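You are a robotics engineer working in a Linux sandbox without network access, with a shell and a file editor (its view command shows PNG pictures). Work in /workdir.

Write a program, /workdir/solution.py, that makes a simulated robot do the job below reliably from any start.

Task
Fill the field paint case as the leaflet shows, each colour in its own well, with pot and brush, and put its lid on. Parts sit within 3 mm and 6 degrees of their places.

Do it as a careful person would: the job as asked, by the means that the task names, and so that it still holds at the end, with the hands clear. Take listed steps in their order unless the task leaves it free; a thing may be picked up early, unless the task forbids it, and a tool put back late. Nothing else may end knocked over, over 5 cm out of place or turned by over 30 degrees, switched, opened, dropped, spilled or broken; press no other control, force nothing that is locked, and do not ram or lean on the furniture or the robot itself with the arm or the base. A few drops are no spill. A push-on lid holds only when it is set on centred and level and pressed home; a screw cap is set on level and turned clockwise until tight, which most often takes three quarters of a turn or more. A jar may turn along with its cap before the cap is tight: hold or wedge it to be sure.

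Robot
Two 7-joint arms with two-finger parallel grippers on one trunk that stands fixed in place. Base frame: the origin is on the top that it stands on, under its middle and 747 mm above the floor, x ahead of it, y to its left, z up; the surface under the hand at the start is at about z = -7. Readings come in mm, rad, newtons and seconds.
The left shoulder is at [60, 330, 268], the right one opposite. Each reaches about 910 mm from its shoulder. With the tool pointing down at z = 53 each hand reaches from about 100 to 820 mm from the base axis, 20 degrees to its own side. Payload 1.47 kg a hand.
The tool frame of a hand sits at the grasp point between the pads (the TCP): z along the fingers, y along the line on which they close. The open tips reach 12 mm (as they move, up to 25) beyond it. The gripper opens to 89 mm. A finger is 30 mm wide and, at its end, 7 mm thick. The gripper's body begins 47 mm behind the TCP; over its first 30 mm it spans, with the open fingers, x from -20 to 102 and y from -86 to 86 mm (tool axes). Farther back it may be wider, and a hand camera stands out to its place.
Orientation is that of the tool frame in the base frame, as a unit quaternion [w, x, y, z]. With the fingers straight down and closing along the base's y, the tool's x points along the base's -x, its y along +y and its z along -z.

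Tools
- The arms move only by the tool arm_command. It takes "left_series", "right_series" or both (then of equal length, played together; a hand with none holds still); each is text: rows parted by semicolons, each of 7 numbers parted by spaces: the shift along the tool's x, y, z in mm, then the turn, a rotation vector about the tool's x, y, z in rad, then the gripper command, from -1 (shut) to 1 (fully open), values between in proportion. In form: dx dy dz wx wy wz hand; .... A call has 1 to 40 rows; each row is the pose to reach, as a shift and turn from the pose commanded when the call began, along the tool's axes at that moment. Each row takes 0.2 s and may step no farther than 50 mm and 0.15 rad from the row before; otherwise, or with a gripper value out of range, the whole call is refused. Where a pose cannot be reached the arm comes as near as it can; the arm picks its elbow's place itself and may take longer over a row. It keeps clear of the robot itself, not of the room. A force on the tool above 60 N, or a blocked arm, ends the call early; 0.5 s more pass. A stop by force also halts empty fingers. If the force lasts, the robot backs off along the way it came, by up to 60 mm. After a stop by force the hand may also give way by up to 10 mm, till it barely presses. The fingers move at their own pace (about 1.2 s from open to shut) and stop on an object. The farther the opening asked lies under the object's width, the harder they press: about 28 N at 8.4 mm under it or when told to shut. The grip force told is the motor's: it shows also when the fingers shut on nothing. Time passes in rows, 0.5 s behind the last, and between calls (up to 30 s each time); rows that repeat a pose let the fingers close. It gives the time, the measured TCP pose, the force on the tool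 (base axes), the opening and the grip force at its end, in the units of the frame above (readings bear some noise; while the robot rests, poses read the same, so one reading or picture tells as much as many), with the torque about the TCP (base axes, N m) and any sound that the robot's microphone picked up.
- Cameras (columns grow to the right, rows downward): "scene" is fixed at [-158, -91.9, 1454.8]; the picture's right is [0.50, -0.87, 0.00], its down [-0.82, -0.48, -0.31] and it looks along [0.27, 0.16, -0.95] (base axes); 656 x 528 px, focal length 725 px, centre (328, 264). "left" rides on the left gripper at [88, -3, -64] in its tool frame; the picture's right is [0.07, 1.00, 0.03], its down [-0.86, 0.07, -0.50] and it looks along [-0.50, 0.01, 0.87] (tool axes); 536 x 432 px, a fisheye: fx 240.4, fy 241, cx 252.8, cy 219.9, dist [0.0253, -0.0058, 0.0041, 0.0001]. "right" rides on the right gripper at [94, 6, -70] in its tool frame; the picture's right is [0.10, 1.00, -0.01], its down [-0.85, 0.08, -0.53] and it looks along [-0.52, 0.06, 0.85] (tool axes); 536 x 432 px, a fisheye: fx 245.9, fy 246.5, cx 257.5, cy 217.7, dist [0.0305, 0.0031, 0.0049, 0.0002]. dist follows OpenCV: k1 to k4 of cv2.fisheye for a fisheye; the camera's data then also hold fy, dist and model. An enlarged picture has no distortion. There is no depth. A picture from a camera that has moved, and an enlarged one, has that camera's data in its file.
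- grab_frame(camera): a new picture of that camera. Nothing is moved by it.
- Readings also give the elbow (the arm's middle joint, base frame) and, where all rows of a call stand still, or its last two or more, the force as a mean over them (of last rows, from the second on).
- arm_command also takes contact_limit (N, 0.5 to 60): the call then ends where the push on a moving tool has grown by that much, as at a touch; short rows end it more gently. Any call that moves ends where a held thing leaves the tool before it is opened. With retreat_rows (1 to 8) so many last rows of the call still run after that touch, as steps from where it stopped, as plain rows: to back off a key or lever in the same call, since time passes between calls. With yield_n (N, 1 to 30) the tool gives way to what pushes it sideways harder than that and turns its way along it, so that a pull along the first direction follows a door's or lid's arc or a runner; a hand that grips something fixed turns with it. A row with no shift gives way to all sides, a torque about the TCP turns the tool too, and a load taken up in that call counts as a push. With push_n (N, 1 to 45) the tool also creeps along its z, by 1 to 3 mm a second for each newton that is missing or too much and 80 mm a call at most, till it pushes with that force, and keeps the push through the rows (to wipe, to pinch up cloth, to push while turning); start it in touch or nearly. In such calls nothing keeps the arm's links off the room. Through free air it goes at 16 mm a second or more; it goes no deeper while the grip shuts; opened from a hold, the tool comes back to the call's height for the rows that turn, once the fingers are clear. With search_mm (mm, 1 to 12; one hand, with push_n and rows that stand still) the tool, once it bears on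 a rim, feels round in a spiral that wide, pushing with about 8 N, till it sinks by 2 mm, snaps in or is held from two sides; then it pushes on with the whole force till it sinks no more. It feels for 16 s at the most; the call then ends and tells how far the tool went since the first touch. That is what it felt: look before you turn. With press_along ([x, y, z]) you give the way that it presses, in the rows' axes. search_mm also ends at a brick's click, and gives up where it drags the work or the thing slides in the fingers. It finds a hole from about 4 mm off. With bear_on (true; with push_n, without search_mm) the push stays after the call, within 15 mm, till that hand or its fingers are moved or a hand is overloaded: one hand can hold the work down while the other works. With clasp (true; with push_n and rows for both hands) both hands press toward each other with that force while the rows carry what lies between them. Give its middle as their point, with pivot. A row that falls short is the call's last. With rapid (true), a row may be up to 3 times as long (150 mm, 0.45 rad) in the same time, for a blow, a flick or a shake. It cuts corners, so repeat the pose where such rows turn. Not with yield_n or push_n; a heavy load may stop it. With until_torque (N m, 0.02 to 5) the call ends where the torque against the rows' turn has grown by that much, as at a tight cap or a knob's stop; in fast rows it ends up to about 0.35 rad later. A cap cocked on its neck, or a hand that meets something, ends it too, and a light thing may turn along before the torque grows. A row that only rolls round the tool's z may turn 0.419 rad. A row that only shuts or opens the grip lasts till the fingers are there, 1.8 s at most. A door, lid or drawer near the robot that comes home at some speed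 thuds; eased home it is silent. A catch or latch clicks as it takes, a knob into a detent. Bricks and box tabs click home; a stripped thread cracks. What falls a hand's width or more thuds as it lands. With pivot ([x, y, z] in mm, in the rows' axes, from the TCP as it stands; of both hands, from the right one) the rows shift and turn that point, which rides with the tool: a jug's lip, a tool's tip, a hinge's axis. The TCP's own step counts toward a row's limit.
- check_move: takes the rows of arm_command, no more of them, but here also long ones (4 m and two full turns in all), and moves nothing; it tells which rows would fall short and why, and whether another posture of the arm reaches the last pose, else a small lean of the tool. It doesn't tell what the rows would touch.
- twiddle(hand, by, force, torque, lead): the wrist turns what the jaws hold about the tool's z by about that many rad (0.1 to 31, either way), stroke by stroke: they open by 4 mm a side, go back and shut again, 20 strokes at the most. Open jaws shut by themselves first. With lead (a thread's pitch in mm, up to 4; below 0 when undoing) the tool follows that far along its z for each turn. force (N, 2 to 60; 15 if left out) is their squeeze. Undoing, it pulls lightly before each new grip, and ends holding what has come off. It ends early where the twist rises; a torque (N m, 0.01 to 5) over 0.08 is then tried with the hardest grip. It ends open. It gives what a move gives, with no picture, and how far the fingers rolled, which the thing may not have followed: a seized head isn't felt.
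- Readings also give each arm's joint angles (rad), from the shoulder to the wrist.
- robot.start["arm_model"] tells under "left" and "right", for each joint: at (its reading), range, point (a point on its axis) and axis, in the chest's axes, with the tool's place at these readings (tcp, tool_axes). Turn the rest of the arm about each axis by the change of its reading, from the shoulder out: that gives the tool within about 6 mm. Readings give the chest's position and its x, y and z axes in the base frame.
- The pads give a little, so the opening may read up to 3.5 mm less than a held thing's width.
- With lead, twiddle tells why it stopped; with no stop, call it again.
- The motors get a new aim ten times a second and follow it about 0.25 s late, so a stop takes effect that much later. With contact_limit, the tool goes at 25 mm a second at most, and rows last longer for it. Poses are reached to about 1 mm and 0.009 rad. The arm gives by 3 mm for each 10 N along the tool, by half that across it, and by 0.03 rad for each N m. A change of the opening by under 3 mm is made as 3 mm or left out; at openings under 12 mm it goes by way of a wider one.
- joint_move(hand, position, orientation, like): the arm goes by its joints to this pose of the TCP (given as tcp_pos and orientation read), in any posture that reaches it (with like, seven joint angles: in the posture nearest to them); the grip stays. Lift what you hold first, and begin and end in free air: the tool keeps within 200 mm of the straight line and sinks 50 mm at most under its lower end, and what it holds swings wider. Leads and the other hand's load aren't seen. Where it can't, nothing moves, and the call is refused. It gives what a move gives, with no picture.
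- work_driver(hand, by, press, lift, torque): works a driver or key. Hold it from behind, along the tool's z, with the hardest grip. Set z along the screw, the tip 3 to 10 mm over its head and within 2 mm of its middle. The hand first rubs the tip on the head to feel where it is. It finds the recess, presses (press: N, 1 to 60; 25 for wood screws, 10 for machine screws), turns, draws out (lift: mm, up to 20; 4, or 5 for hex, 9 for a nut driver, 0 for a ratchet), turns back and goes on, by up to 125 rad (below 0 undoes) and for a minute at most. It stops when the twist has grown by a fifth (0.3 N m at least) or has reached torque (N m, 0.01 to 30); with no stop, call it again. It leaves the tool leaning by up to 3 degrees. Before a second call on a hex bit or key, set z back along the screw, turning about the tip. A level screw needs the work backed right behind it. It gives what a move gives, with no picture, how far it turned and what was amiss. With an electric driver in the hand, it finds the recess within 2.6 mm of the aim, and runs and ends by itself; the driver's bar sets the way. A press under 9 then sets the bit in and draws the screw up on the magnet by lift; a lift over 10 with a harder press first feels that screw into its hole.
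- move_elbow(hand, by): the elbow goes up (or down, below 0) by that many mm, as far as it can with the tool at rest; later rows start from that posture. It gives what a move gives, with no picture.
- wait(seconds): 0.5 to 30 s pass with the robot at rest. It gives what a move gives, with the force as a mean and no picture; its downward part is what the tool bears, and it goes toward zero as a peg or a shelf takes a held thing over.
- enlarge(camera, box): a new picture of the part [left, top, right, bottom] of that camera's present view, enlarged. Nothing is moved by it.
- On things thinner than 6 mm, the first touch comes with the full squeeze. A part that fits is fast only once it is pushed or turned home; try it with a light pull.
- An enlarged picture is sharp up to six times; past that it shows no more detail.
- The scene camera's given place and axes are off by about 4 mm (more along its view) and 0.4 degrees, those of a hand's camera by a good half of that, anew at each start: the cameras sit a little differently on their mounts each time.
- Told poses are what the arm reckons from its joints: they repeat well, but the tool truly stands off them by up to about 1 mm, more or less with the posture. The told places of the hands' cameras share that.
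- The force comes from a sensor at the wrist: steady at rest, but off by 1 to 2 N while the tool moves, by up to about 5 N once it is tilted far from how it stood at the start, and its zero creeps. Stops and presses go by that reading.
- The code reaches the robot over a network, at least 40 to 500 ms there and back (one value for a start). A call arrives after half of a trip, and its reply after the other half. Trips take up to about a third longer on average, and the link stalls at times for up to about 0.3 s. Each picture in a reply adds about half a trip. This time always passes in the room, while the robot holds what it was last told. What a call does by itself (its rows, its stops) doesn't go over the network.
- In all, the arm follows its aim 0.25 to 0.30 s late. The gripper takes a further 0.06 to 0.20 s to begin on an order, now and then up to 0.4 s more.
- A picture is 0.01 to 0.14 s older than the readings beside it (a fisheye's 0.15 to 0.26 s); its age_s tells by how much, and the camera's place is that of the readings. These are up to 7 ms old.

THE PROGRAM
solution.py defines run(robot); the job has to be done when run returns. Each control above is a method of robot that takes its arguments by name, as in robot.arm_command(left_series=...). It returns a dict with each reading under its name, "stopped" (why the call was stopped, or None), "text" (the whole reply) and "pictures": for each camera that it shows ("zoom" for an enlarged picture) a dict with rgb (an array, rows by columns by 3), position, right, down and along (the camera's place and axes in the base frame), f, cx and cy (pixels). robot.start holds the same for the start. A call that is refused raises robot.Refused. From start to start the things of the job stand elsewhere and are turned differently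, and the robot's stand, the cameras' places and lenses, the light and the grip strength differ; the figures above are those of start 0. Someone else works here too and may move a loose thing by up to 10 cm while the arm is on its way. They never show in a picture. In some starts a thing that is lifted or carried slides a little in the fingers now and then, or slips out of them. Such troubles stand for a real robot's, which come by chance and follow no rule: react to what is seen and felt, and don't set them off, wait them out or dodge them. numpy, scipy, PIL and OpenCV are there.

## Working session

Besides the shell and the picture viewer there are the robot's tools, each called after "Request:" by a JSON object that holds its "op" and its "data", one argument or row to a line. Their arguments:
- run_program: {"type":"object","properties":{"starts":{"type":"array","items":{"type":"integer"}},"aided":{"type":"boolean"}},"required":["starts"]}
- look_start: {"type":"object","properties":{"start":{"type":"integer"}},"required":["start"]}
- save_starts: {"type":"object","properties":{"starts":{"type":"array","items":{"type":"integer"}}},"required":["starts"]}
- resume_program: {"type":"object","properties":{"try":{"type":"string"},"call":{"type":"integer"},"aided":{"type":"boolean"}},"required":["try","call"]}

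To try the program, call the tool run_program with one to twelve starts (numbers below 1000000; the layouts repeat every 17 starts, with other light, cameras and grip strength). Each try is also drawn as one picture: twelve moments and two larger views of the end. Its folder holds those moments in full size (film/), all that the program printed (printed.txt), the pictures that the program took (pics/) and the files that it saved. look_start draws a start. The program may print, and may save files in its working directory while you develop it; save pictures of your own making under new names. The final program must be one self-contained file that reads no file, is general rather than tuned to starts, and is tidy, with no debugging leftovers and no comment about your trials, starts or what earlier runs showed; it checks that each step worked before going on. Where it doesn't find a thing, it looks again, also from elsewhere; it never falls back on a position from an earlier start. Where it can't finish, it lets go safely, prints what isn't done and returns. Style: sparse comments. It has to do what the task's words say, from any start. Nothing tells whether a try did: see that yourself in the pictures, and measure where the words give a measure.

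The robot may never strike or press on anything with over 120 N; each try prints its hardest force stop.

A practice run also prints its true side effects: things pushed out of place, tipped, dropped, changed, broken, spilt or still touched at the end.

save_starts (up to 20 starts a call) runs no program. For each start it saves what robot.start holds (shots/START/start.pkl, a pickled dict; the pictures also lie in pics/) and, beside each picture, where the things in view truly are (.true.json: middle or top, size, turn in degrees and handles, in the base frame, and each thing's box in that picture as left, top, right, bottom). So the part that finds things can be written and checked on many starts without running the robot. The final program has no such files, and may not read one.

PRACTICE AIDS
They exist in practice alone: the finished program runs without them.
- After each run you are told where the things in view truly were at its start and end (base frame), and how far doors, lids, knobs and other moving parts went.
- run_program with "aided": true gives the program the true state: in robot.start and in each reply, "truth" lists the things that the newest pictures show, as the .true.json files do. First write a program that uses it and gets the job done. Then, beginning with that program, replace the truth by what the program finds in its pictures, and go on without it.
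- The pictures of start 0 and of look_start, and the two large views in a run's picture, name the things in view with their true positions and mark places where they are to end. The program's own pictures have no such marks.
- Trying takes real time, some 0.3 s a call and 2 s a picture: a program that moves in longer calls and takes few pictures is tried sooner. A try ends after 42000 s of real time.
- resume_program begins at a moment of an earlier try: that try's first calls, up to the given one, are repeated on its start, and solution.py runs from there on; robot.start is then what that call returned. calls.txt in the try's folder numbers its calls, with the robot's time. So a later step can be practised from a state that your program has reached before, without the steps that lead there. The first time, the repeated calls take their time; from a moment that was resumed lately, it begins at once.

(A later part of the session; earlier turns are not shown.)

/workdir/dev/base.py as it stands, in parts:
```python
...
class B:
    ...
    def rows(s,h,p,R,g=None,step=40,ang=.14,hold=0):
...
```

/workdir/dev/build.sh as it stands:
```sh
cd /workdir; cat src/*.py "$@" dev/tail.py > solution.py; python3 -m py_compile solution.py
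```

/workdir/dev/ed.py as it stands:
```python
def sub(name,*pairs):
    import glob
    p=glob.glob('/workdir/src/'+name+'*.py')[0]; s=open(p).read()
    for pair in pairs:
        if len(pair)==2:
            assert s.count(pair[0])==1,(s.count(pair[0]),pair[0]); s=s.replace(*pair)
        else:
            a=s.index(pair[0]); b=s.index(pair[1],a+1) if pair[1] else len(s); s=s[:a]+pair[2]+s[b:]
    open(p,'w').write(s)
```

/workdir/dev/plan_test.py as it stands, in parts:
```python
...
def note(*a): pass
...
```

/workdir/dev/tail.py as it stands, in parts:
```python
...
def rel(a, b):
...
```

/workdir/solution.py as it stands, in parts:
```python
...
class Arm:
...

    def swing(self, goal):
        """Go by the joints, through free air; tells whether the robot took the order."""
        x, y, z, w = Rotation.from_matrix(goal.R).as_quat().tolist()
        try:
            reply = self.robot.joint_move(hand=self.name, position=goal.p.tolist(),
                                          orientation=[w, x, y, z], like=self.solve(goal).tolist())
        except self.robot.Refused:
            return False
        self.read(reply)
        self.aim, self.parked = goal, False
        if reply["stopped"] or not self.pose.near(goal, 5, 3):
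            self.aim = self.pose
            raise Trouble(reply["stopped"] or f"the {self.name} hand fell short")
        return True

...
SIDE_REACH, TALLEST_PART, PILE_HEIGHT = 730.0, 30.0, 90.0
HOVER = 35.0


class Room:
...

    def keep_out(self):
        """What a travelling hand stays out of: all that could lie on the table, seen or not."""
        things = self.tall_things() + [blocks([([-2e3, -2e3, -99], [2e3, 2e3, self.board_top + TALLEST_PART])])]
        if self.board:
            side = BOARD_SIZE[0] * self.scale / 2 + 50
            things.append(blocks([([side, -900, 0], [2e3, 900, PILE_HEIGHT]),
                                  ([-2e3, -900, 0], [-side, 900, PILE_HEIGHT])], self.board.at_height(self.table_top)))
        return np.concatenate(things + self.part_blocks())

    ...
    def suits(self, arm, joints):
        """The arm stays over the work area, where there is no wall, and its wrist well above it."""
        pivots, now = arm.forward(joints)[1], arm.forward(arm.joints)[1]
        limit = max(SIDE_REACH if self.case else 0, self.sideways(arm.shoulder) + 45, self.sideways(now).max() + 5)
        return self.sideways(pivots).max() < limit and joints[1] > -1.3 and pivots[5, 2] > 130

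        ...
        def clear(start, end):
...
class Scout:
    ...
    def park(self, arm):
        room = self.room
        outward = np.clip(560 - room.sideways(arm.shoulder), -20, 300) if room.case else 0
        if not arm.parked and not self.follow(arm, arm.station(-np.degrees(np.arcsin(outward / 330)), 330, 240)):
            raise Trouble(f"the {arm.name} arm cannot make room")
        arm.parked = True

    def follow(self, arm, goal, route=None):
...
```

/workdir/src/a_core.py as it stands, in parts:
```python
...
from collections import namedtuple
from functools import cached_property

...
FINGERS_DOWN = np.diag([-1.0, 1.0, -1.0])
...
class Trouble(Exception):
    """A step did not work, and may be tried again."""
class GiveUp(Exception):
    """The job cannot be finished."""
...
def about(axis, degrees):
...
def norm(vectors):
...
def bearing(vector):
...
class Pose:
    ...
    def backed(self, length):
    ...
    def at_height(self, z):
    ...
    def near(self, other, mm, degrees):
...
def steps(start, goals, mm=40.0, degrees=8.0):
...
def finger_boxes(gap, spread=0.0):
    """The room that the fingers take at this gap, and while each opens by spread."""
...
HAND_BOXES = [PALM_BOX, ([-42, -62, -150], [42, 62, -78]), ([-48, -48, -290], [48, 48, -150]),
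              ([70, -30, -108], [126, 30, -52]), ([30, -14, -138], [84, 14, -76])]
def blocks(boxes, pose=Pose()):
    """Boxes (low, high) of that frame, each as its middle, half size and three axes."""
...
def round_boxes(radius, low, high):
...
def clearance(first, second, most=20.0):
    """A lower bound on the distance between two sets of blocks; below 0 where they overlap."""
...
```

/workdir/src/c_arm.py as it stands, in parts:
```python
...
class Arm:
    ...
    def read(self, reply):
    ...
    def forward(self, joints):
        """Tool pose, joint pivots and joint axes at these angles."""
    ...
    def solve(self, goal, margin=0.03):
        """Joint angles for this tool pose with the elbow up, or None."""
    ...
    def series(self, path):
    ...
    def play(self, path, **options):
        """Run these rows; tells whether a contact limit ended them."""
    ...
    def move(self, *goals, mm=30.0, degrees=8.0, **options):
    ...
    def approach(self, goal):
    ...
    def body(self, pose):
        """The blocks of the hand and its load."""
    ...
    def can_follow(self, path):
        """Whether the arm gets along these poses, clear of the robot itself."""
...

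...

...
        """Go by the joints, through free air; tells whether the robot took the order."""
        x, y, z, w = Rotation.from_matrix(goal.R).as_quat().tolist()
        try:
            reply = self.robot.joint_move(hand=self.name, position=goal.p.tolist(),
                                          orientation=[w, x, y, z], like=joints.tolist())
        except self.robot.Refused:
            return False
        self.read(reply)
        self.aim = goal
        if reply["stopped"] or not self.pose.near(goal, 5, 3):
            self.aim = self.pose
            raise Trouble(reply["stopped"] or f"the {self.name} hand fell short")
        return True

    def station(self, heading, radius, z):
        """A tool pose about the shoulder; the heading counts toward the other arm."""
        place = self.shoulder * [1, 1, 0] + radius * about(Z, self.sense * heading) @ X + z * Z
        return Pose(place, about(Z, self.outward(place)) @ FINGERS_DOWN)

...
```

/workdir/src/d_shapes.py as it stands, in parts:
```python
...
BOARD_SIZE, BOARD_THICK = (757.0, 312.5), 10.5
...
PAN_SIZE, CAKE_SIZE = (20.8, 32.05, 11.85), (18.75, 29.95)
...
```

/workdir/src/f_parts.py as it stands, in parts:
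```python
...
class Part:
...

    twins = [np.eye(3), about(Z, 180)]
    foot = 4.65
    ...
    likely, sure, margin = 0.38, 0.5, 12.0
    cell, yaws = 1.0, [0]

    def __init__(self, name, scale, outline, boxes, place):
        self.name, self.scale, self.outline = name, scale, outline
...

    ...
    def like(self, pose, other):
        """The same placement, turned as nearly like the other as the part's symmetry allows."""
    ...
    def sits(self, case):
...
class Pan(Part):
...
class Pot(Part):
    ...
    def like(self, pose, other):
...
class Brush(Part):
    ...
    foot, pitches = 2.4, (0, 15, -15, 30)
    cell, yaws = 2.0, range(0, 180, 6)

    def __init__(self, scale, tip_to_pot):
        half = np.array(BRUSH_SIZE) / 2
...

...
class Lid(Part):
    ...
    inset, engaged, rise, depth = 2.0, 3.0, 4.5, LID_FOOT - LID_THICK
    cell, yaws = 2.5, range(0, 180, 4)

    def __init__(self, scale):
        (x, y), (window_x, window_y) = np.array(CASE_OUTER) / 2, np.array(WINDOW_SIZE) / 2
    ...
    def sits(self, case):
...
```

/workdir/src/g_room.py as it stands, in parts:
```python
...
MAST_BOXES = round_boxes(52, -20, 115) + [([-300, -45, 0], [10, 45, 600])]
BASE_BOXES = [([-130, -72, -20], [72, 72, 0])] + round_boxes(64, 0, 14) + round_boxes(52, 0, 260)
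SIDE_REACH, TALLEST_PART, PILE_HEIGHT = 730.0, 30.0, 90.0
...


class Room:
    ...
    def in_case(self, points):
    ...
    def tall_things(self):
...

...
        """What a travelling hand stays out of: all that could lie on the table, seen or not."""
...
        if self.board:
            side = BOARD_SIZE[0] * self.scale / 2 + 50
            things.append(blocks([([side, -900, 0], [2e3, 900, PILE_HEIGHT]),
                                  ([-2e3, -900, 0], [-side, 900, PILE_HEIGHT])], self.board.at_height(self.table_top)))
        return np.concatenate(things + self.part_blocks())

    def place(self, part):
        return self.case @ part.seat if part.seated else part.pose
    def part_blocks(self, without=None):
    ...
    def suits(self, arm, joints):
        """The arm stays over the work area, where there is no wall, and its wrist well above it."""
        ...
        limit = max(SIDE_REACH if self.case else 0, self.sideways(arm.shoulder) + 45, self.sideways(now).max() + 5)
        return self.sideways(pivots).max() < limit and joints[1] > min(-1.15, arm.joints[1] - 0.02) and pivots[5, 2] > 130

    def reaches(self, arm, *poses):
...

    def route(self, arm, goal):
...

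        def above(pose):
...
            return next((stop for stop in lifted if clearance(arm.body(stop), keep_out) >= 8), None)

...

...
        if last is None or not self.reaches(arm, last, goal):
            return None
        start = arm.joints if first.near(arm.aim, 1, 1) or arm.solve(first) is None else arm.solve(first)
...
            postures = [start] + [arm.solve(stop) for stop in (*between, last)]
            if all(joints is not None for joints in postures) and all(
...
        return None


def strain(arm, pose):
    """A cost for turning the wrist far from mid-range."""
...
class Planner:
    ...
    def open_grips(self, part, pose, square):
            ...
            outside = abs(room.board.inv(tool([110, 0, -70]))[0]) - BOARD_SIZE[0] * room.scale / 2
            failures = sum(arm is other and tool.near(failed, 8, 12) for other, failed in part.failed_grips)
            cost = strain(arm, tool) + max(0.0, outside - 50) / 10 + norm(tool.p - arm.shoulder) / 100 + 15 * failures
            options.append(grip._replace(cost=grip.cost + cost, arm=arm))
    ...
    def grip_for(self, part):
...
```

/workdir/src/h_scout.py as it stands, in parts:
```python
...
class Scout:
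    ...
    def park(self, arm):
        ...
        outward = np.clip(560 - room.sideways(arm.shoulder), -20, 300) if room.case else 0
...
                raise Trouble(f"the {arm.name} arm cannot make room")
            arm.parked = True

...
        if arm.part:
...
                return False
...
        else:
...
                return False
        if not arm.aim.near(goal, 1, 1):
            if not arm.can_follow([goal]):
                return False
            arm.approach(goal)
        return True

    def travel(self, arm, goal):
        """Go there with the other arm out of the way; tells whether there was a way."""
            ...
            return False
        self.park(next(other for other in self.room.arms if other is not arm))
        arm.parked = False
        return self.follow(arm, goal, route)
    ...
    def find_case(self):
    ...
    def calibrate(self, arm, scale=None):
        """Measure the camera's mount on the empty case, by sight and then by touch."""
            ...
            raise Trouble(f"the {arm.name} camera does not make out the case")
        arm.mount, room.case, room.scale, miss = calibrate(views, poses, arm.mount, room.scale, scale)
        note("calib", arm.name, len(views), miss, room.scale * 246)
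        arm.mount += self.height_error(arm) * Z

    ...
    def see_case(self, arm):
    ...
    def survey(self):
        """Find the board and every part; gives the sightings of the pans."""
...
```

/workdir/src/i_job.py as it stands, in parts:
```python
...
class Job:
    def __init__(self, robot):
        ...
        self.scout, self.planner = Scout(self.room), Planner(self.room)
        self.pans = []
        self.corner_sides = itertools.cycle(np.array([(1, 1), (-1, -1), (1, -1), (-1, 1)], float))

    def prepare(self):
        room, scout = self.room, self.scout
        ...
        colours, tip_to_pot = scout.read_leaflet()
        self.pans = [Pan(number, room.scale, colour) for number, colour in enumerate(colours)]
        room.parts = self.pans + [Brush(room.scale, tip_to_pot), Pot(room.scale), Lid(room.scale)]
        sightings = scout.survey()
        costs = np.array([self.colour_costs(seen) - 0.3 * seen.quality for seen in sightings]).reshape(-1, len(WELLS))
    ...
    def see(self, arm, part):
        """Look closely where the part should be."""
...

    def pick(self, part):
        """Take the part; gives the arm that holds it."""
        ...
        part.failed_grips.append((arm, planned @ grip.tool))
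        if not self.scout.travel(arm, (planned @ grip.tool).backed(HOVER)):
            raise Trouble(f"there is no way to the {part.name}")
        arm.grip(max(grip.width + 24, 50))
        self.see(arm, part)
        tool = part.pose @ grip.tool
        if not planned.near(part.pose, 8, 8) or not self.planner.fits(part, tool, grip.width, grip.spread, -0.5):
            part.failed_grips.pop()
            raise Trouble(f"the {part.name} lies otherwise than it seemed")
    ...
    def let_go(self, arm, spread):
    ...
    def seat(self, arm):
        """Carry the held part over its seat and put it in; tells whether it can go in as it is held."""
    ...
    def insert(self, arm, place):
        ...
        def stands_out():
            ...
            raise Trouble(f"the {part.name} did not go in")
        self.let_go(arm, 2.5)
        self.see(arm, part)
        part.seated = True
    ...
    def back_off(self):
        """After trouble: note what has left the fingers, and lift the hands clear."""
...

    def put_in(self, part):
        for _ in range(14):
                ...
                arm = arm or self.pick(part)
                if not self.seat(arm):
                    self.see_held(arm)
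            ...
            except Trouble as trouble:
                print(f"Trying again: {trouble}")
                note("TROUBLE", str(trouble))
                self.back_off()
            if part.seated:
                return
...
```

```bash
cd /workdir && grep -h "calib\|touch" runs/01[34]_*/notes.txt | cut -c1-80
cat > /tmp/e.py <<'E'
exec(open('/workdir/dev/ed.py').read())
sub('g',('HOVER = 35.0\n','HOVER, SWING_SAG = 35.0, 50.0\n'),
('    def keep_out(self):','    def place(self, part):','''    def keep_out(self, headroom=0.0):
        """What a travelling hand stays out of: all that could lie on the table, seen or not."""
        top = self.board_top + TALLEST_PART + headroom
        things = self.tall_things() + [blocks([([-2e3, -2e3, -99], [2e3, 2e3, top])])]
        if self.board:
            side = BOARD_SIZE[0] * self.scale / 2 + 50
            things.append(blocks([([side, -900, 0], [2e3, 900, PILE_HEIGHT]),
                                  ([-2e3, -900, 0], [-side, 900, PILE_HEIGHT])], self.board.at_height(self.table_top)))
        return np.concatenate(things + self.part_blocks())

'''),
('joints[1] > -1.3 and','joints[1] > min(-1.15, arm.joints[1] - 0.02) and'),
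('    def route(self, arm, goal):','def strain(','''    def route(self, arm, goal):
        """Stops (pose, joint angles) in free air, from above the hand to above the goal; or None."""
        keep_out = self.keep_out(0.0 if arm.part else SWING_SAG)

        def above(pose):
            lifted = (pose + rise * Z for rise in range(0, 200, 5))
            return next((stop for stop in lifted if clearance(arm.body(stop), keep_out) >= 8), None)

        def along(postures, step):
            for start, end in zip(postures, postures[1:]):
                count = int((abs(end - start) * [1, 1, 1, 0.7, 0.5, 0.5, 0.3]).max() / step) + 1
                yield from ((arm.forward(joints)[0], joints) for joints in np.linspace(start, end, count + 1)[1:])

        first, last = above(arm.aim) or arm.aim.at_height(max(arm.aim.p[2], self.board_top + 130)), above(goal)
        if last is None or not self.reaches(arm, last, goal):
            return None
        start = arm.joints if first.near(arm.aim, 1, 1) or arm.solve(first) is None else arm.solve(first)
        least = min(3.0, clearance(arm.body(first), keep_out) - 1)
        high = [first + 50 * Z, last + 50 * Z]
        ready = [arm.station(np.clip(arm.sense * bearing(stop.p - arm.shoulder), -60, 45), 400, 220) for stop in high]
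        for between in ([], high[1:], high[:1], high, ready[1:], ready[:1], ready, [high[0], *ready, high[1]]):
            postures = [start] + [arm.solve(stop) for stop in (*between, last)]
            if all(joints is not None for joints in postures) and all(
                    self.suits(arm, joints) and clearance(arm.body(pose), keep_out) >= least
                    for pose, joints in along(postures, 0.05)):
                stops = list(along(postures, 0.1 if arm.part else 1.2))
                return [(first, start), *stops[:-1], (last, postures[-1])]
        return None


'''))
sub('c',('    def swing(self, goal):','    def station(','''    def may_stand(self, pose):
        """Whether any posture brings the tool there, clear of the robot itself."""
        return "no clear posture" not in self.robot.check_move(**self.series([pose]))["text"]

    def swing(self, goal, joints):
        """Go by the joints, through free air; tells whether the robot took the order."""
        x, y, z, w = Rotation.from_matrix(goal.R).as_quat().tolist()
        try:
            reply = self.robot.joint_move(hand=self.name, position=goal.p.tolist(),
                                          orientation=[w, x, y, z], like=joints.tolist())
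        except self.robot.Refused:
            return False
        self.read(reply)
        self.aim = goal
        if reply["stopped"] or not self.pose.near(goal, 5, 3):
            self.aim = self.pose
            raise Trouble(reply["stopped"] or f"the {self.name} hand fell short")
        return True

'''))
sub('h',('    def follow(self','    def travel(','''    def follow(self, arm, goal, route):
        """A load goes low and by rows; an empty hand goes high and by the joints."""
        if arm.part:
            path = steps(arm.aim, [pose for pose, _ in route], mm=35)
            if not arm.can_follow(path + [goal]):
                return False
            arm.play(path)
        else:
            if not arm.aim.near(route[0][0], 1, 1):
                arm.move(route[0][0])
            if not all(arm.swing(*stop) for stop in route[1:]):
                return False
        if not arm.aim.near(goal, 1, 1):
            if not arm.can_follow([goal]):
                return False
            arm.approach(goal)
        return True

'''),
('''        if not arm.parked and not self.follow(arm, arm.station(-np.degrees(np.arcsin(outward / 330)), 330, 240)):
            raise Trouble(f"the {arm.name} arm cannot make room")
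        arm.parked = True
''','''        if not arm.parked:
            goal = arm.station(-np.degrees(np.arcsin(outward / 330)), 330, 240)
            route = room.route(arm, goal)
            if route is None or not self.follow(arm, goal, route):
                raise Trouble(f"the {arm.name} arm cannot make room")
            arm.parked = True
'''))
E
python3 /tmp/e.py; grep -h CHECK runs/014_start6/notes.txt | head -3; python3 - <<'E'
import pickle
st,log=pickle.load(open('/workdir/runs/014_start6/log.pkl','rb'))
for n,k,r in log:
    if n=='check_move' and 'fall short' in r['text']: print(r['text'][:600]); print()
E
```

```text
#20 t26 calib left 5 0.68 250.77
#25 t35 touch -1.25
#41 t56 calib right 5 0.47 250.77
#46 t66 touch 0.18
#23 t36 calib left 5 0.71 245.17
#28 t46 touch -0.90
#44 t71 calib right 5 0.67 245.17
#49 t82 touch 0.39
#19 t26 calib right 5 0.55 254.34
#26 t37 touch -0.62
#42 t57 calib left 5 0.45 254.34
#49 t68 touch -0.34
#19 t27 calib right 5 0.49 254.70
#26 t39 touch 0.42
#42 t60 calib left 5 0.60 254.70
#49 t73 touch 0.20
#173 t200 CHECK right hand would fall short: row 6 (row 6: the arm would meet the robot's body; short by 11.0 mm and 0.035 rad; no clear posture reaches the last pose from here; it does with the tool turned by [0.122
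#181 t225 CHECK left hand would fall short: row 1, 2 (row 1: the arm would meet the robot's body; short by 5.0 mm and 0.0 rad; no clear posture reaches the last pose from here)
#188 t237 CHECK left hand would fall short: row 1, 2 (row 1: the arm would meet the robot's body; short by 5.0 mm and 0.0 rad; no clear posture reaches the last pose from here; it does with the tool turned by [0.262,
right hand would fall short: row 6 (row 6: the arm would meet the robot's body; short by 11.0 mm and 0.035 rad; no clear posture reaches the last pose from here; it does with the tool turned by [0.122, 0.192, -0.122] rad about the base axes)

left hand would fall short: row 1, 2 (row 1: the arm would meet the robot's body; short by 5.0 mm and 0.0 rad; no clear posture reaches the last pose from here)

left hand would fall short: row 1, 2 (row 1: the arm would meet the robot's body; short by 5.0 mm and 0.0 rad; no clear posture reaches the last pose from here; it does with the tool turned by [0.262, 0.367, -0.262] rad about the base axes)

right hand would fall short: row 12 (row 12: the arm would meet the robot's body; short by 22.0 mm and 0.105 rad; no clear posture reaches the last pose from here; it does with the tool turned by [0.122, 0.192, -0.122] rad about the base axes)

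left hand would fall short: row 1, 2 (row 1: the arm would meet the robot's body; short by 5.0 mm and 0.0 rad; no clear posture reaches the last pose from here)

left hand would fall short: row 1, 2 (row 1: the arm would meet the robot's body; short by 6.0 mm and 0.0 rad; no clear posture reaches the last pose from here; it does with the tool turned by [0.262, 0.367, -0.262] rad about the base axes)

right hand would fall short: row 12 (row 12: the arm would meet the robot's body; short by 22.0 mm and 0.105 rad; no clear posture reaches the last pose from here; it does with the tool turned by [0.122, 0.192, -0.14] rad about the base axes)

left hand would fall short: row 1, 2 (row 1: the arm would meet the robot's body; short by 5.0 mm and 0.0 rad; no clear posture reaches the last pose from here)

left hand would fall short: row 1, 2 (row 1: the arm would meet the robot's body; short by 5.0 mm and 0.0 rad; no clear posture reaches the last pose from here; it does with the tool turned by [0.262, 0.367, -0.262] rad about the base axes)

right hand would fall short: row 12 (row 12: the arm would meet the robot's body; short by 21.0 mm and 0.105 rad; no clear posture reaches the last pose from here; it does with the tool turned by [0.122, 0.192, -0.14] rad about the base axes)

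left hand would fall short: row 1, 2 (row 1: the arm would meet the robot's body; short by 5.0 mm and 0.0 rad; no clear posture reaches the last pose from here)

left hand would fall short: row 1, 2 (row 1: the arm would meet the robot's body; short by 5.0 mm and 0.0 rad; no clear posture reaches the last pose from here; it does with the tool turned by [0.262, 0.367, -0.262] rad about the base axes)
```

```bash
cd /workdir && cat > dev/exp5.py <<'E'

def run(robot):
    job = Job(robot); room = job.room
    job.scout.find_case()
    for arm in room.arms: job.scout.park(arm)
    rng = np.random.default_rng(int(abs(room.case.p[1]))); out = []
    things = room.tall_things()
    while len(out) < 500:
        arm = room.arms[rng.integers(2)]
        p = np.array([rng.uniform(60, 260), rng.uniform(-480, 480), rng.uniform(22, 36)])
        pose = Pose(p, about(Z, rng.uniform(0, 360)) @ FINGERS_DOWN @ about(Y, rng.choice([0, 0, 0, -20, -40, 20, 40, 60])))
        c = [clearance(blocks(finger_boxes(arm.gap) + HAND_BOXES, pose), t, 100.0) for t in things]
        if not -5 < min(c) < 60 or not room.reaches(arm, pose): continue
        out.append((arm.name, pose.p, pose.R, c, arm.solve(pose), robot.check_move(**arm.series([pose]))["text"]))
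    import pickle; pickle.dump(out, open('out.pkl', 'wb'))
E
sh dev/build.sh dev/exp5.py
```

```text
(no output)
```

Request:
{"op": "run_program", "data": {
  "starts": [6,0],
  "aided": true
}}

```text
start 6: the program ran to its end; ended at 123 s after 505 calls; force stops 0; side effects: none; picture: runs/015_start6/film.png
truly, at the start (base frame, mm): large yellow paint pan middle [266.0, 201.0, 12.0], turned 113.0 degrees; large orange paint pan middle [206.0, -156.0, 12.0], turned 120.0 degrees; large red paint pan middle [149.0, 224.0, 2.0], turned -162.0 degrees; large pink paint pan middle [174.0, -10.0, 2.0], turned 100.0 degrees; large purple paint pan middle [399.0, 300.0, 12.0], turned -177.0 degrees; large blue paint pan middle [191.0, -296.0, 12.0], turned 123.0 degrees; large teal paint pan middle [380.0, 235.0, 12.0], turned 73.0 degrees; large green paint pan middle [117.0, -144.0, 2.0], turned -98.0 degrees; large beige paint pan middle [355.0, 327.0, 12.0], turned 118.0 degrees; large brown paint pan middle [130.0, 141.0, 2.0], turned 81.0 degrees; large grey paint pan middle [158.0, -100.0, 2.0], turned 157.0 degrees; large black paint pan middle [180.0, -251.0, 12.0], turned 76.0 degrees; steel water pot middle [557.0, 233.0, 17.0], turned 74.0 degrees; red travel brush middle [456.0, 96.0, 18.0], turned -100.0 degrees; paint case lid middle [392.0, -293.0, 21.0], turned -99.0 degrees; paint case leaflet middle [636.0, -73.0, 128.0], turned -99.0 degrees
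truly, at the end (base frame, mm): large yellow paint pan middle [266.0, 201.0, 12.0], turned 113.0 degrees; large orange paint pan middle [206.0, -156.0, 12.0], turned 120.0 degrees; large red paint pan middle [149.0, 224.0, 2.0], turned -162.0 degrees; large pink paint pan middle [174.0, -10.0, 2.0], turned 100.0 degrees; large purple paint pan middle [399.0, 300.0, 12.0], turned -177.0 degrees; large blue paint pan middle [191.0, -296.0, 12.0], turned 123.0 degrees; large teal paint pan middle [380.0, 235.0, 12.0], turned 73.0 degrees; large green paint pan middle [117.0, -144.0, 2.0], turned -98.0 degrees; large beige paint pan middle [355.0, 327.0, 12.0], turned 118.0 degrees; large brown paint pan middle [130.0, 141.0, 2.0], turned 81.0 degrees; large grey paint pan middle [158.0, -100.0, 2.0], turned 157.0 degrees; large black paint pan middle [180.0, -251.0, 12.0], turned 76.0 degrees; steel water pot middle [557.0, 233.0, 17.0], turned 74.0 degrees; red travel brush middle [456.0, 96.0, 18.0], turned -100.0 degrees; paint case lid middle [392.0, -293.0, 21.0], turned -99.0 degrees; teal t-shirt middle [497.0, 553.0, 26.0], its own corners (two of the hem, then the upper outer ends) [[424.0, 588.0, -3.0], [481.0, 527.0, 0.0], [470.0, 471.0, -3.0], [459.0, 651.0, -3.0]], the middle of its top edge [589.0, 512.0, 4.0], 18% lying open
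real 163 s, cpu 7 s, 146 MB

start 0: the program ran to its end; ended at 90 s after 505 calls; force stops 0; side effects: none; picture: runs/015_start0/film.png
truly, at the start (base frame, mm): large yellow paint pan middle [131.0, 149.0, -1.0], turned 134.0 degrees; large orange paint pan middle [308.0, 296.0, 10.0], turned -134.0 degrees; large red paint pan middle [309.0, 206.0, 10.0], turned 67.0 degrees; large pink paint pan middle [265.0, -249.0, 10.0], turned -129.0 degrees; large purple paint pan middle [219.0, -309.0, 10.0], turned -14.0 degrees; large blue paint pan middle [186.0, 231.0, 7.0], turned -86.0 degrees; large teal paint pan middle [293.0, -126.0, 10.0], turned -165.0 degrees; large green paint pan middle [85.0, -115.0, -1.0], turned 13.0 degrees; large beige paint pan middle [103.0, -185.0, -1.0], turned -125.0 degrees; large brown paint pan middle [242.0, 408.0, 8.0], turned -47.0 degrees; large grey paint pan middle [171.0, -78.0, -1.0], turned 161.0 degrees; large black paint pan middle [359.0, 411.0, 6.0], turned 133.0 degrees; steel water pot middle [447.0, 307.0, 14.0], turned -21.0 degrees; red travel brush middle [420.0, 151.0, 15.0], turned 89.0 degrees; paint case lid middle [433.0, -238.0, 19.0], turned 90.0 degrees; paint case leaflet middle [621.0, 6.0, 125.0], turned -91.0 degrees
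truly, at the end (base frame, mm): large yellow paint pan middle [131.0, 149.0, -1.0], turned 134.0 degrees; large orange paint pan middle [308.0, 296.0, 10.0], turned -134.0 degrees; large red paint pan middle [309.0, 206.0, 10.0], turned 67.0 degrees; large pink paint pan middle [265.0, -249.0, 10.0], turned -129.0 degrees; large purple paint pan middle [219.0, -309.0, 10.0], turned -14.0 degrees; large blue paint pan middle [186.0, 231.0, 7.0], turned -86.0 degrees; large teal paint pan middle [293.0, -126.0, 10.0], turned -165.0 degrees; large green paint pan middle [85.0, -115.0, -1.0], turned 13.0 degrees; large beige paint pan middle [103.0, -185.0, -1.0], turned -125.0 degrees; large brown paint pan middle [242.0, 408.0, 8.0], turned -47.0 degrees; large grey paint pan middle [171.0, -78.0, -1.0], turned 161.0 degrees; large black paint pan middle [359.0, 411.0, 6.0], turned 133.0 degrees; steel water pot middle [447.0, 307.0, 14.0], turned -21.0 degrees; red travel brush middle [420.0, 151.0, 15.0], turned 89.0 degrees; paint case lid middle [433.0, -238.0, 19.0], turned 90.0 degrees; teal t-shirt middle [388.0, 609.0, 23.0], its own corners (two of the hem, then the upper outer ends) [[311.0, 632.0, -6.0], [376.0, 581.0, -3.0], [374.0, 524.0, -6.0], [334.0, 700.0, -6.0]], the middle of its top edge [485.0, 583.0, 2.0], 18% lying open
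real 150 s, cpu 7 s, 146 MB
```

```bash
cd /workdir && cat > /tmp/t.py <<'E'
import pickle,re,collections,numpy as np
out=sum([pickle.load(open(f'runs/015_start{s}/out.pkl','rb')) for s in (0,6)],[])
print(collections.Counter(re.sub(r'[-\d.]+','#',o[5][5:]) for o in out).most_common(12))
T=collections.defaultdict(lambda:[0,0,0])
for name,p,R,c,q,t in out:
    k=int(np.argmin(c)); kind='mast' if k==0 else ('own' if (k==1)==(name=='right') else 'other')
    e=T[kind,int(min(c)//10*10)]; e[0]+=1; e[1]+='fall short' in t; e[2]+='no clear' in t
for k in sorted(T): print(k,T[k])
E
python3 /tmp/t.py
```

```text
[(' row is in reach', 652), (" hand would fall short: row # (row #: the arm would meet the robot's body; short by # mm and # rad; another posture of the arm reaches the last pose)", 67), ('hand would fall short: row # (row #: the arm would meet the other arm; short by # mm and # rad; no clear posture reaches the last pose from here; it does with the tool turned by [#, #, #] rad about the base axes)', 45), ("hand would fall short: row # (row #: the arm would meet the robot's body; short by # mm and # rad; another posture of the arm reaches the last pose)", 40), (' hand would fall short: row # (row #: the arm would meet the other arm; short by # mm and # rad; no clear posture reaches the last pose from here; it does with the tool turned by [#, #, #] rad about the base axes)', 37), ("hand would fall short: row # (row #: the arm would meet the robot's body; short by # mm and # rad; no clear posture reaches the last pose from here; it does with the tool turned by [#, #, #] rad about the base axes)", 26), (' hand would fall short: row # (row #: joint #, # at its end (# is at the shoulder); short by # mm and # rad; another posture of the arm reaches the last pose)', 26), (" hand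 would fall short: row # (row #: the arm would meet the robot's body; short by # mm and # rad; no clear posture reaches the last pose from here)", 21), (" hand would fall short: row # (row #: the arm would meet the robot's body; short by # mm and # rad; no clear posture reaches the last pose from here; it does with the tool turned by [#, #, #] rad about the base axes)", 20), (' hand would fall short: row # (row #: joint # at its end (# is at the shoulder); short by # mm and # rad; another posture of the arm reaches the last pose)', 15), ("hand would fall short: row # (row #: the arm would meet the robot's body; short by # mm and # rad; no clear posture reaches the last pose from here)", 10), ('hand would fall short: row # (row #: joint #, # at its end (# is at the shoulder); short by # mm and # rad; another posture of the arm reaches the last pose)', 9)]
('mast', -10) [34, 12, 1]
('mast', 0) [73, 23, 2]
('mast', 10) [60, 19, 3]
('mast', 20) [82, 25, 3]
('mast', 30) [86, 16, 1]
('mast', 40) [55, 9, 0]
('mast', 50) [73, 12, 0]
('other', -10) [30, 27, 27]
('other', 0) [66, 53, 47]
('other', 10) [64, 44, 39]
('other', 20) [65, 31, 17]
('other', 30) [73, 24, 10]
('other', 40) [50, 14, 5]
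('other', 50) [58, 8, 1]
('own', -10) [2, 2, 2]
('own', 0) [10, 8, 7]
('own', 10) [14, 9, 8]
('own', 20) [21, 3, 0]
('own', 30) [27, 5, 0]
('own', 40) [31, 3, 0]
('own', 50) [26, 1, 0]
```

```bash
cd /workdir && cat > /tmp/e.py <<'E'
exec(open('/workdir/dev/ed.py').read())
sub('g',('round_boxes(64, 0, 14) + round_boxes(52, 0, 260)','round_boxes(66, 0, 260)'),
('''            failures = sum(arm is other and tool.near(failed, 8, 12) for other, failed in part.failed_grips)
''','''            failures = sum(cost for other, failed, cost in part.failed_grips if arm is other and tool.near(failed, 12, 12))
'''),('+ 15 * failures','+ failures'))
sub('h',('''    def follow(self''','''    def make_room(self, arm):
        self.park(next(other for other in self.room.arms if other is not arm))

    def follow(self'''),
('''        self.park(next(other for other in self.room.arms if other is not arm))
        arm.parked = False''','''        self.make_room(arm)
        arm.parked = False'''),
('''        arm.mount, room.case, room.scale, miss = calibrate(views, poses, arm.mount, room.scale, scale)
        note("calib", arm.name, len(views), miss, room.scale * 246)
''','''        *result, miss = calibrate(views, poses, arm.mount, room.scale, scale)
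        note("calib", arm.name, len(views), miss, result[2] * 246)
        if miss > 1.5:
            raise Trouble(f"the {arm.name} camera's views of the case disagree")
        arm.mount, room.case, room.scale = result
'''))
sub('f',('''    cell, yaws = 1.0, [0]
''','''    cell, yaws = 1.0, [0]
    push = 6.0
'''),('''    cell, yaws = 2.5, range(0, 180, 4)
''','''    cell, yaws = 2.5, range(0, 180, 4)
    push = 45.0
'''),('''    cell, yaws = 2.0, range(0, 180, 6)
''','''    cell, yaws = 2.0, range(0, 180, 6)
    push = 0.0
'''))
sub('i',('    def prepare(self):','        self.pans = [Pan(','''    def insist(self, step, *arguments):
        """Do a step of the preparation; after trouble, find the case anew and start it over."""
        for _ in range(4):
            try:
                if self.case_in_doubt:
                    self.scout.find_case()
                    self.case_in_doubt = False
                return step(*arguments)
            except Trouble as trouble:
                self.recover(trouble)
                self.case_in_doubt = True
        raise GiveUp("the work place cannot be made out")

    def calibrate_both(self):
        room = self.room
        better, other = sorted(room.arms, key=lambda arm: abs(norm((room.case.p - arm.shoulder)[:2]) - 430))
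        self.scout.calibrate(better)
        self.scout.calibrate(other, room.scale)

    def prepare(self):
        room, scout = self.room, self.scout
        self.insist(self.calibrate_both)
        colours, tip_to_pot = self.insist(scout.read_leaflet)
'''),('scout.survey()','self.insist(scout.survey)'),
('        self.pans = []\n','        self.pans, self.case_in_doubt = [], True\n'),
('    def pick(self, part):','        if not self.scout.travel(arm, (planned','''    def choose_grip(self, part):
        for _ in range(30):
            grip = self.planner.grip_for(part)
            if grip is None:
                break
            tool = part.pose @ grip.tool
            if self.room.route(grip.arm, tool.backed(HOVER)):
                self.scout.make_room(grip.arm)
                if grip.arm.may_stand(tool):
                    return grip
            note("no stand", grip.arm.name, grip.cost)
            part.failed_grips.append((grip.arm, tool, 300))
        raise Trouble(f"there is no room to take the {part.name}")

    def pick(self, part):
        """Take the part; gives the arm that holds it, or None if it sits in its place already."""
        grip = self.choose_grip(part)
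        arm, planned = grip.arm, part.pose
        note("grip", part.name, arm.name, grip.cost, grip.width, grip.spread, rel(Pose(R=FINGERS_DOWN), grip.tool))
        part.failed_grips.append((arm, planned @ grip.tool, 15))
'''),
('''        self.see(arm, part)
        tool = part.pose''','''        self.see(arm, part)
        if self.room.in_case(part.pose.p) and self.confirm(arm, part):
            return None
        tool = part.pose'''),
('''        self.let_go(arm, 2.5)
''','    def put_in(','''        if part.push:
            arm.move(path[-1] + -(0.3 * part.push + 0.1 * part.push) * Z, mm=1.0, contact_limit=part.push)
            note("pressed", stands_out(), arm.force, arm.gap)
            arm.move(arm.aim.at_height(arm.pose.p[2]), mm=3.0)
        self.let_go(arm, 2.5)
        self.see(arm, part)
        self.confirm(arm, part)

    def confirm(self, arm, part):
        """Whether the part, as just seen, sits in its place."""
        part.seated = True
        try:
            self.scout.see_case(arm)
        finally:
            part.seated = part.sits(self.room.case)
        note("SEATED" if part.seated else "ASKEW", part.name, rel(self.room.case @ part.seat, part.like(part.pose, self.room.case @ part.seat)))
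        return part.seated

    def recover(self, trouble):
        """Note what has left the fingers, and lift the hands clear."""
        print(f"Trying again: {trouble}")
        note("TROUBLE", str(trouble))
        for arm in self.room.arms:
            if arm.parked:
                continue
            with suppress(Trouble):
                arm.play([arm.aim] * 4)
            if arm.part and arm.gap < min(arm.width, PAN_SIZE[2]) - 3:
                arm.part.pose, arm.part.lost, arm.part = arm.pose @ arm.held, True, None
            if clearance(arm.body(arm.aim), self.room.keep_out()) < 0:
                with suppress(Trouble):
                    arm.move(arm.aim + 25 * Z if arm.part else arm.aim.backed(25), mm=10)

'''),
('''                if not self.seat(arm):''','''                if arm and not self.seat(arm):'''),
('''                print(f"Trying again: {trouble}")
                note("TROUBLE", str(trouble))
                self.back_off()
''','''                self.recover(trouble)
'''))
sub('a',('from functools','from contextlib import suppress\nfrom functools'))
E
python3 /tmp/e.py && sh dev/build.sh
```

```text
(no output)
```

Request:
{"op": "run_program", "data": {
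  "starts": [6,0,12,4],
  "aided": true
}}

```text
start 6: the program ran to its end; ended at 1086 s after 637 calls; force stops 0; side effects: none; picture: runs/016_start6/film.png
truly, at the start (base frame, mm): large yellow paint pan middle [266.0, 201.0, 12.0], turned 113.0 degrees; large orange paint pan middle [206.0, -156.0, 12.0], turned 120.0 degrees; large red paint pan middle [149.0, 224.0, 2.0], turned -162.0 degrees; large pink paint pan middle [174.0, -10.0, 2.0], turned 100.0 degrees; large purple paint pan middle [399.0, 300.0, 12.0], turned -177.0 degrees; large blue paint pan middle [191.0, -296.0, 12.0], turned 123.0 degrees; large teal paint pan middle [380.0, 235.0, 12.0], turned 73.0 degrees; large green paint pan middle [117.0, -144.0, 2.0], turned -98.0 degrees; large beige paint pan middle [355.0, 327.0, 12.0], turned 118.0 degrees; large brown paint pan middle [130.0, 141.0, 2.0], turned 81.0 degrees; large grey paint pan middle [158.0, -100.0, 2.0], turned 157.0 degrees; large black paint pan middle [180.0, -251.0, 12.0], turned 76.0 degrees; steel water pot middle [557.0, 233.0, 17.0], turned 74.0 degrees; red travel brush middle [456.0, 96.0, 18.0], turned -100.0 degrees; paint case lid middle [392.0, -293.0, 21.0], turned -99.0 degrees; paint case leaflet middle [636.0, -73.0, 128.0], turned -99.0 degrees
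truly, at the end (base frame, mm): large yellow paint pan middle [363.0, 107.0, 17.0], turned 80.0 degrees; large orange paint pan middle [359.0, 80.0, 17.0], turned -101.0 degrees; large red paint pan middle [149.0, 224.0, 2.0], turned -162.0 degrees; large pink paint pan middle [174.0, -10.0, 2.0], turned 100.0 degrees; large purple paint pan middle [399.0, 300.0, 12.0], turned -177.0 degrees; large blue paint pan middle [191.0, -296.0, 12.0], turned 123.0 degrees; large teal paint pan middle [380.0, 235.0, 12.0], turned 73.0 degrees; large green paint pan middle [117.0, -144.0, 2.0], turned -98.0 degrees; large beige paint pan middle [355.0, 327.0, 12.0], turned 118.0 degrees; large brown paint pan middle [130.0, 141.0, 2.0], turned 81.0 degrees; large grey paint pan middle [158.0, -100.0, 2.0], turned 157.0 degrees; large black paint pan middle [180.0, -251.0, 12.0], turned 76.0 degrees; steel water pot middle [557.0, 233.0, 17.0], turned 74.0 degrees; red travel brush middle [456.0, 96.0, 18.0], turned -100.0 degrees; paint case lid middle [392.0, -293.0, 21.0], turned -99.0 degrees; field paint case middle [304.0, 16.0, 20.0], turned -101.0 degrees
Trying again: the pan 2 is not where it was
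Trying again: there is no room to take the pan 3
Trying again: there is no room to take the pan 3
Trying again: there is no room to take the pan 3
Trying again: there is no room to take the pan 3
Trying again: there is no room to take the pan 3
Trying again: there is no room to take the pan 3
Trying again: there is no room to take the pan 3
Trying again: there is no room to take the pan 3
Trying again: there is no room to take the pan 3
Trying again: there is no room to take the pan 3
Trying again: there is no room to take the pan 3
Trying again: there is no room to take the pan 3
Trying again: there is no room to take the pan 3
Trying again: there is no room to take the pan 3
:
  File "solution.py", line 1761, in run
    try: _run(REC)
         ~~~~^^^^^
  File "solution.py", line 1729, in run
    job.work()
    ~~~~~~~~^^
  File "solution.py", line 1722, in work
    self.put_in(part)
    ~~~~~~~~~~~^^^^^^
  File "solution.py", line 1717, in put_in
    raise GiveUp(f"the {part.name} would not go into its place")
<run_path>.GiveUp: the pan 3 would not go into its place

real 1649 s, cpu 742 s, 193 MB

start 0: the program ran to its end; ended at 800 s after 313 calls; force stops 0; side effects: none; picture: runs/016_start0/film.png
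truly, at the start (base frame, mm): large yellow paint pan middle [131.0, 149.0, -1.0], turned 134.0 degrees; large orange paint pan middle [308.0, 296.0, 10.0], turned -134.0 degrees; large red paint pan middle [309.0, 206.0, 10.0], turned 67.0 degrees; large pink paint pan middle [265.0, -249.0, 10.0], turned -129.0 degrees; large purple paint pan middle [219.0, -309.0, 10.0], turned -14.0 degrees; large blue paint pan middle [186.0, 231.0, 7.0], turned -86.0 degrees; large teal paint pan middle [293.0, -126.0, 10.0], turned -165.0 degrees; large green paint pan middle [85.0, -115.0, -1.0], turned 13.0 degrees; large beige paint pan middle [103.0, -185.0, -1.0], turned -125.0 degrees; large brown paint pan middle [242.0, 408.0, 8.0], turned -47.0 degrees; large grey paint pan middle [171.0, -78.0, -1.0], turned 161.0 degrees; large black paint pan middle [359.0, 411.0, 6.0], turned 133.0 degrees; steel water pot middle [447.0, 307.0, 14.0], turned -21.0 degrees; red travel brush middle [420.0, 151.0, 15.0], turned 89.0 degrees; paint case lid middle [433.0, -238.0, 19.0], turned 90.0 degrees; paint case leaflet middle [621.0, 6.0, 125.0], turned -91.0 degrees
truly, at the end (base frame, mm): large yellow paint pan middle [325.0, 146.0, 14.0], turned -91.0 degrees; large orange paint pan middle [324.0, 119.0, 14.0], turned 90.0 degrees; large red paint pan middle [324.0, 92.0, 14.0], turned -91.0 degrees; large pink paint pan middle [323.0, 64.0, 14.0], turned -91.0 degrees; large purple paint pan middle [323.0, 37.0, 14.0], turned -91.0 degrees; large blue paint pan middle [185.0, 231.0, 6.0], turned -90.0 degrees; large teal paint pan middle [293.0, -126.0, 10.0], turned -165.0 degrees; large green paint pan middle [85.0, -115.0, -1.0], turned 13.0 degrees; large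 beige paint pan middle [103.0, -185.0, -1.0], turned -125.0 degrees; large brown paint pan middle [242.0, 409.0, 7.0], turned -52.0 degrees; large grey paint pan middle [171.0, -78.0, -1.0], turned 161.0 degrees; large black paint pan middle [359.0, 412.0, 5.0], turned 130.0 degrees; steel water pot middle [447.0, 307.0, 14.0], turned -21.0 degrees; red travel brush middle [420.0, 152.0, 15.0], turned 89.0 degrees; paint case lid middle [433.0, -238.0, 19.0], turned 90.0 degrees; field paint case middle [281.0, 46.0, 17.0], turned -91.0 degrees
Trying again: there is no way to the pan 1
Trying again: the pan 3 is not where it was
Trying again: the pan 4 lies otherwise than it seemed
Trying again: there is no room to take the pan 6
Trying again: there is no room to take the pan 6
Trying again: there is no room to take the pan 6
Trying again: there is no room to take the pan 6
Trying again: there is no room to take the pan 6
Trying again: there is no room to take the pan 6
Trying again: there is no room to take the pan 6
Trying again: there is no room to take the pan 6
Trying again: there is no room to take the pan 6
Trying again: there is no room to take the pan 6
Trying again: there is no room to take the pan 6
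Trying again: there is no room to take the pan 6
Trying again: there is no room to take the pan 6
Trying again: there is no room to take the pan 6
:
  File "solution.py", line 1761, in run
    try: _run(REC)
         ~~~~^^^^^
  File "solution.py", line 1729, in run
    job.work()
    ~~~~~~~~^^
  File "solution.py", line 1722, in work
    self.put_in(part)
    ~~~~~~~~~~~^^^^^^
  File "solution.py", line 1717, in put_in
    raise GiveUp(f"the {part.name} would not go into its place")
<run_path>.GiveUp: the pan 6 would not go into its place

real 1506 s, cpu 798 s, 194 MB

start 12: the program ran to its end; ended at 990 s after 577 calls; force stops 0; side effects: none; picture: runs/016_start12/film.png
truly, at the start (base frame, mm): large yellow paint pan middle [304.0, -396.0, 7.0], turned -125.0 degrees; large orange paint pan middle [187.0, -324.0, -4.0], turned -153.0 degrees; large red paint pan middle [319.0, 166.0, 7.0], turned -106.0 degrees; large pink paint pan middle [166.0, 269.0, 7.0], turned 140.0 degrees; large purple paint pan middle [257.0, -340.0, 7.0], turned 121.0 degrees; large blue paint pan middle [104.0, 58.0, -4.0], turned -11.0 degrees; large teal paint pan middle [273.0, -280.0, 7.0], turned 44.0 degrees; large green paint pan middle [173.0, 198.0, 7.0], turned 1.0 degrees; large beige paint pan middle [168.0, -146.0, -4.0], turned -175.0 degrees; large brown paint pan middle [275.0, -225.0, 7.0], turned 88.0 degrees; large grey paint pan middle [255.0, 137.0, 7.0], turned 66.0 degrees; large black paint pan middle [294.0, 255.0, 7.0], turned 47.0 degrees; steel water pot middle [389.0, 177.0, 11.0], turned 98.0 degrees; red travel brush middle [388.0, 75.0, 12.0], turned -80.0 degrees; paint case lid middle [439.0, -308.0, 15.0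], turned 110.0 degrees; paint work board middle [347.0, -69.0, 1.0], turned -80.0 degrees
truly, at the end (base frame, mm): large yellow paint pan middle [302.0, 54.0, 11.0], turned -81.0 degrees; large orange paint pan middle [187.0, -324.0, -4.0], turned -153.0 degrees; large red paint pan middle [319.0, 166.0, 7.0], turned -106.0 degrees; large pink paint pan middle [166.0, 269.0, 7.0], turned 140.0 degrees; large purple paint pan middle [257.0, -340.0, 7.0], turned 121.0 degrees; large blue paint pan middle [104.0, 58.0, -4.0], turned -11.0 degrees; large teal paint pan middle [273.0, -280.0, 7.0], turned 44.0 degrees; large green paint pan middle [173.0, 198.0, 7.0], turned 1.0 degrees; large beige paint pan middle [168.0, -146.0, -4.0], turned -175.0 degrees; large brown paint pan middle [275.0, -225.0, 7.0], turned 88.0 degrees; large grey paint pan middle [255.0, 137.0, 7.0], turned 66.0 degrees; large black paint pan middle [294.0, 255.0, 7.0], turned 47.0 degrees; steel water pot middle [389.0, 177.0, 11.0], turned 98.0 degrees; red travel brush middle [388.0, 75.0, 12.0], turned -80.0 degrees; paint case lid middle [439.0, -308.0, 15.0], turned 110.0 degrees; teal t-shirt middle [270.0, 527.0, 21.0], its own corners (two of the hem, then the upper outer ends) [[190.0, 534.0, -8.0], [265.0, 497.0, -5.0], [273.0, 441.0, -8.0], [201.0, 605.0, -8.0]], the middle of its top edge [372.0, 520.0, 0.0], 18% lying open
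Trying again: there is no room to take the pan 2
Trying again: there is no room to take the pan 2
Trying again: there is no room to take the pan 2
Trying again: there is no room to take the pan 2
Trying again: there is no room to take the pan 2
Trying again: there is no room to take the pan 2
Trying again: there is no room to take the pan 2
Trying again: there is no room to take the pan 2
Trying again: there is no room to take the pan 2
Trying again: there is no room to take the pan 2
Trying again: there is no room to take the pan 2
Trying again: there is no room to take the pan 2
Trying again: there is no room to take the pan 2
Trying again: there is no room to take the pan 2
:
  File "solution.py", line 1761, in run
    try: _run(REC)
         ~~~~^^^^^
  File "solution.py", line 1729, in run
    job.work()
    ~~~~~~~~^^
  File "solution.py", line 1722, in work
    self.put_in(part)
    ~~~~~~~~~~~^^^^^^
  File "solution.py", line 1717, in put_in
    raise GiveUp(f"the {part.name} would not go into its place")
<run_path>.GiveUp: the pan 2 would not go into its place

real 1665 s, cpu 760 s, 193 MB

start 4: the program ran to its end; ended at 394 s after 287 calls; force stops 0; side effects: none; picture: runs/016_start4/film.png
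truly, at the start (base frame, mm): large yellow paint pan middle [389.0, 401.0, 0.0], turned 159.0 degrees; large orange paint pan middle [370.0, 269.0, 10.0], turned 69.0 degrees; large red paint pan middle [217.0, 200.0, 0.0], turned 163.0 degrees; large pink paint pan middle [230.0, -280.0, 10.0], turned 127.0 degrees; large purple paint pan middle [60.0, -137.0, 0.0], turned -80.0 degrees; large blue paint pan middle [188.0, 126.0, 0.0], turned -58.0 degrees; large teal paint pan middle [249.0, -357.0, 10.0], turned 13.0 degrees; large green paint pan middle [229.0, -167.0, 10.0], turned -103.0 degrees; large beige paint pan middle [119.0, -155.0, 0.0], turned -150.0 degrees; large brown paint pan middle [298.0, 346.0, 10.0], turned -120.0 degrees; large grey paint pan middle [192.0, 24.0, 0.0], turned 75.0 degrees; large black paint pan middle [395.0, 308.0, 10.0], turned 151.0 degrees; steel water pot middle [528.0, 263.0, 14.0], turned -63.0 degrees; red travel brush middle [450.0, 114.0, 15.0], turned 83.0 degrees; paint case lid middle [408.0, -262.0, 19.0], turned 83.0 degrees; paint work board middle [368.0, -13.0, 4.0], turned -97.0 degrees
truly, at the end (base frame, mm): large yellow paint pan middle [361.0, 120.0, 15.0], turned 83.0 degrees; large orange paint pan middle [358.0, 94.0, 15.0], turned -96.0 degrees; large red paint pan middle [355.0, 68.0, 15.0], turned -97.0 degrees; large pink paint pan middle [352.0, 41.0, 15.0], turned 83.0 degrees; large purple paint pan middle [60.0, -137.0, 0.0], turned -80.0 degrees; large blue paint pan middle [188.0, 126.0, 0.0], turned -58.0 degrees; large teal paint pan middle [249.0, -357.0, 10.0], turned 13.0 degrees; large green paint pan middle [229.0, -167.0, 10.0], turned -103.0 degrees; large beige paint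 pan middle [119.0, -155.0, 0.0], turned -150.0 degrees; large brown paint pan middle [298.0, 346.0, 10.0], turned -120.0 degrees; large grey paint pan middle [192.0, 24.0, 0.0], turned 75.0 degrees; large black paint pan middle [395.0, 308.0, 10.0], turned 151.0 degrees; steel water pot middle [528.0, 263.0, 14.0], turned -63.0 degrees; red travel brush middle [450.0, 114.0, 15.0], turned 83.0 degrees; paint case lid middle [408.0, -262.0, 19.0], turned 83.0 degrees; field paint case middle [310.0, 29.0, 17.0], turned -97.0 degrees
Trying again: there is no way to the pan 5
Trying again: there is no way to the pan 5
Trying again: there is no way to the pan 5
Trying again: there is no way to the pan 5
Trying again: there is no way to the pan 5
Trying again: there is no way to the pan 5
Trying again: there is no way to the pan 5
Trying again: there is no way to the pan 5
Trying again: there is no way to the pan 5
Trying again: there is no way to the pan 5
Trying again: there is no way to the pan 5
Trying again: there is no way to the pan 5
Trying again: there is no way to the pan 5
Trying again: there is no way to the pan 5
:
  File "solution.py", line 1761, in run
    try: _run(REC)
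         ~~~~^^^^^
  File "solution.py", line 1729, in run
    job.work()
    ~~~~~~~~^^
  File "solution.py", line 1722, in work
    self.put_in(part)
    ~~~~~~~~~~~^^^^^^
  File "solution.py", line 1717, in put_in
    raise GiveUp(f"the {part.name} would not go into its place")
<run_path>.GiveUp: the pan 5 would not go into its place

real 351 s, cpu 25 s, 191 MB
```

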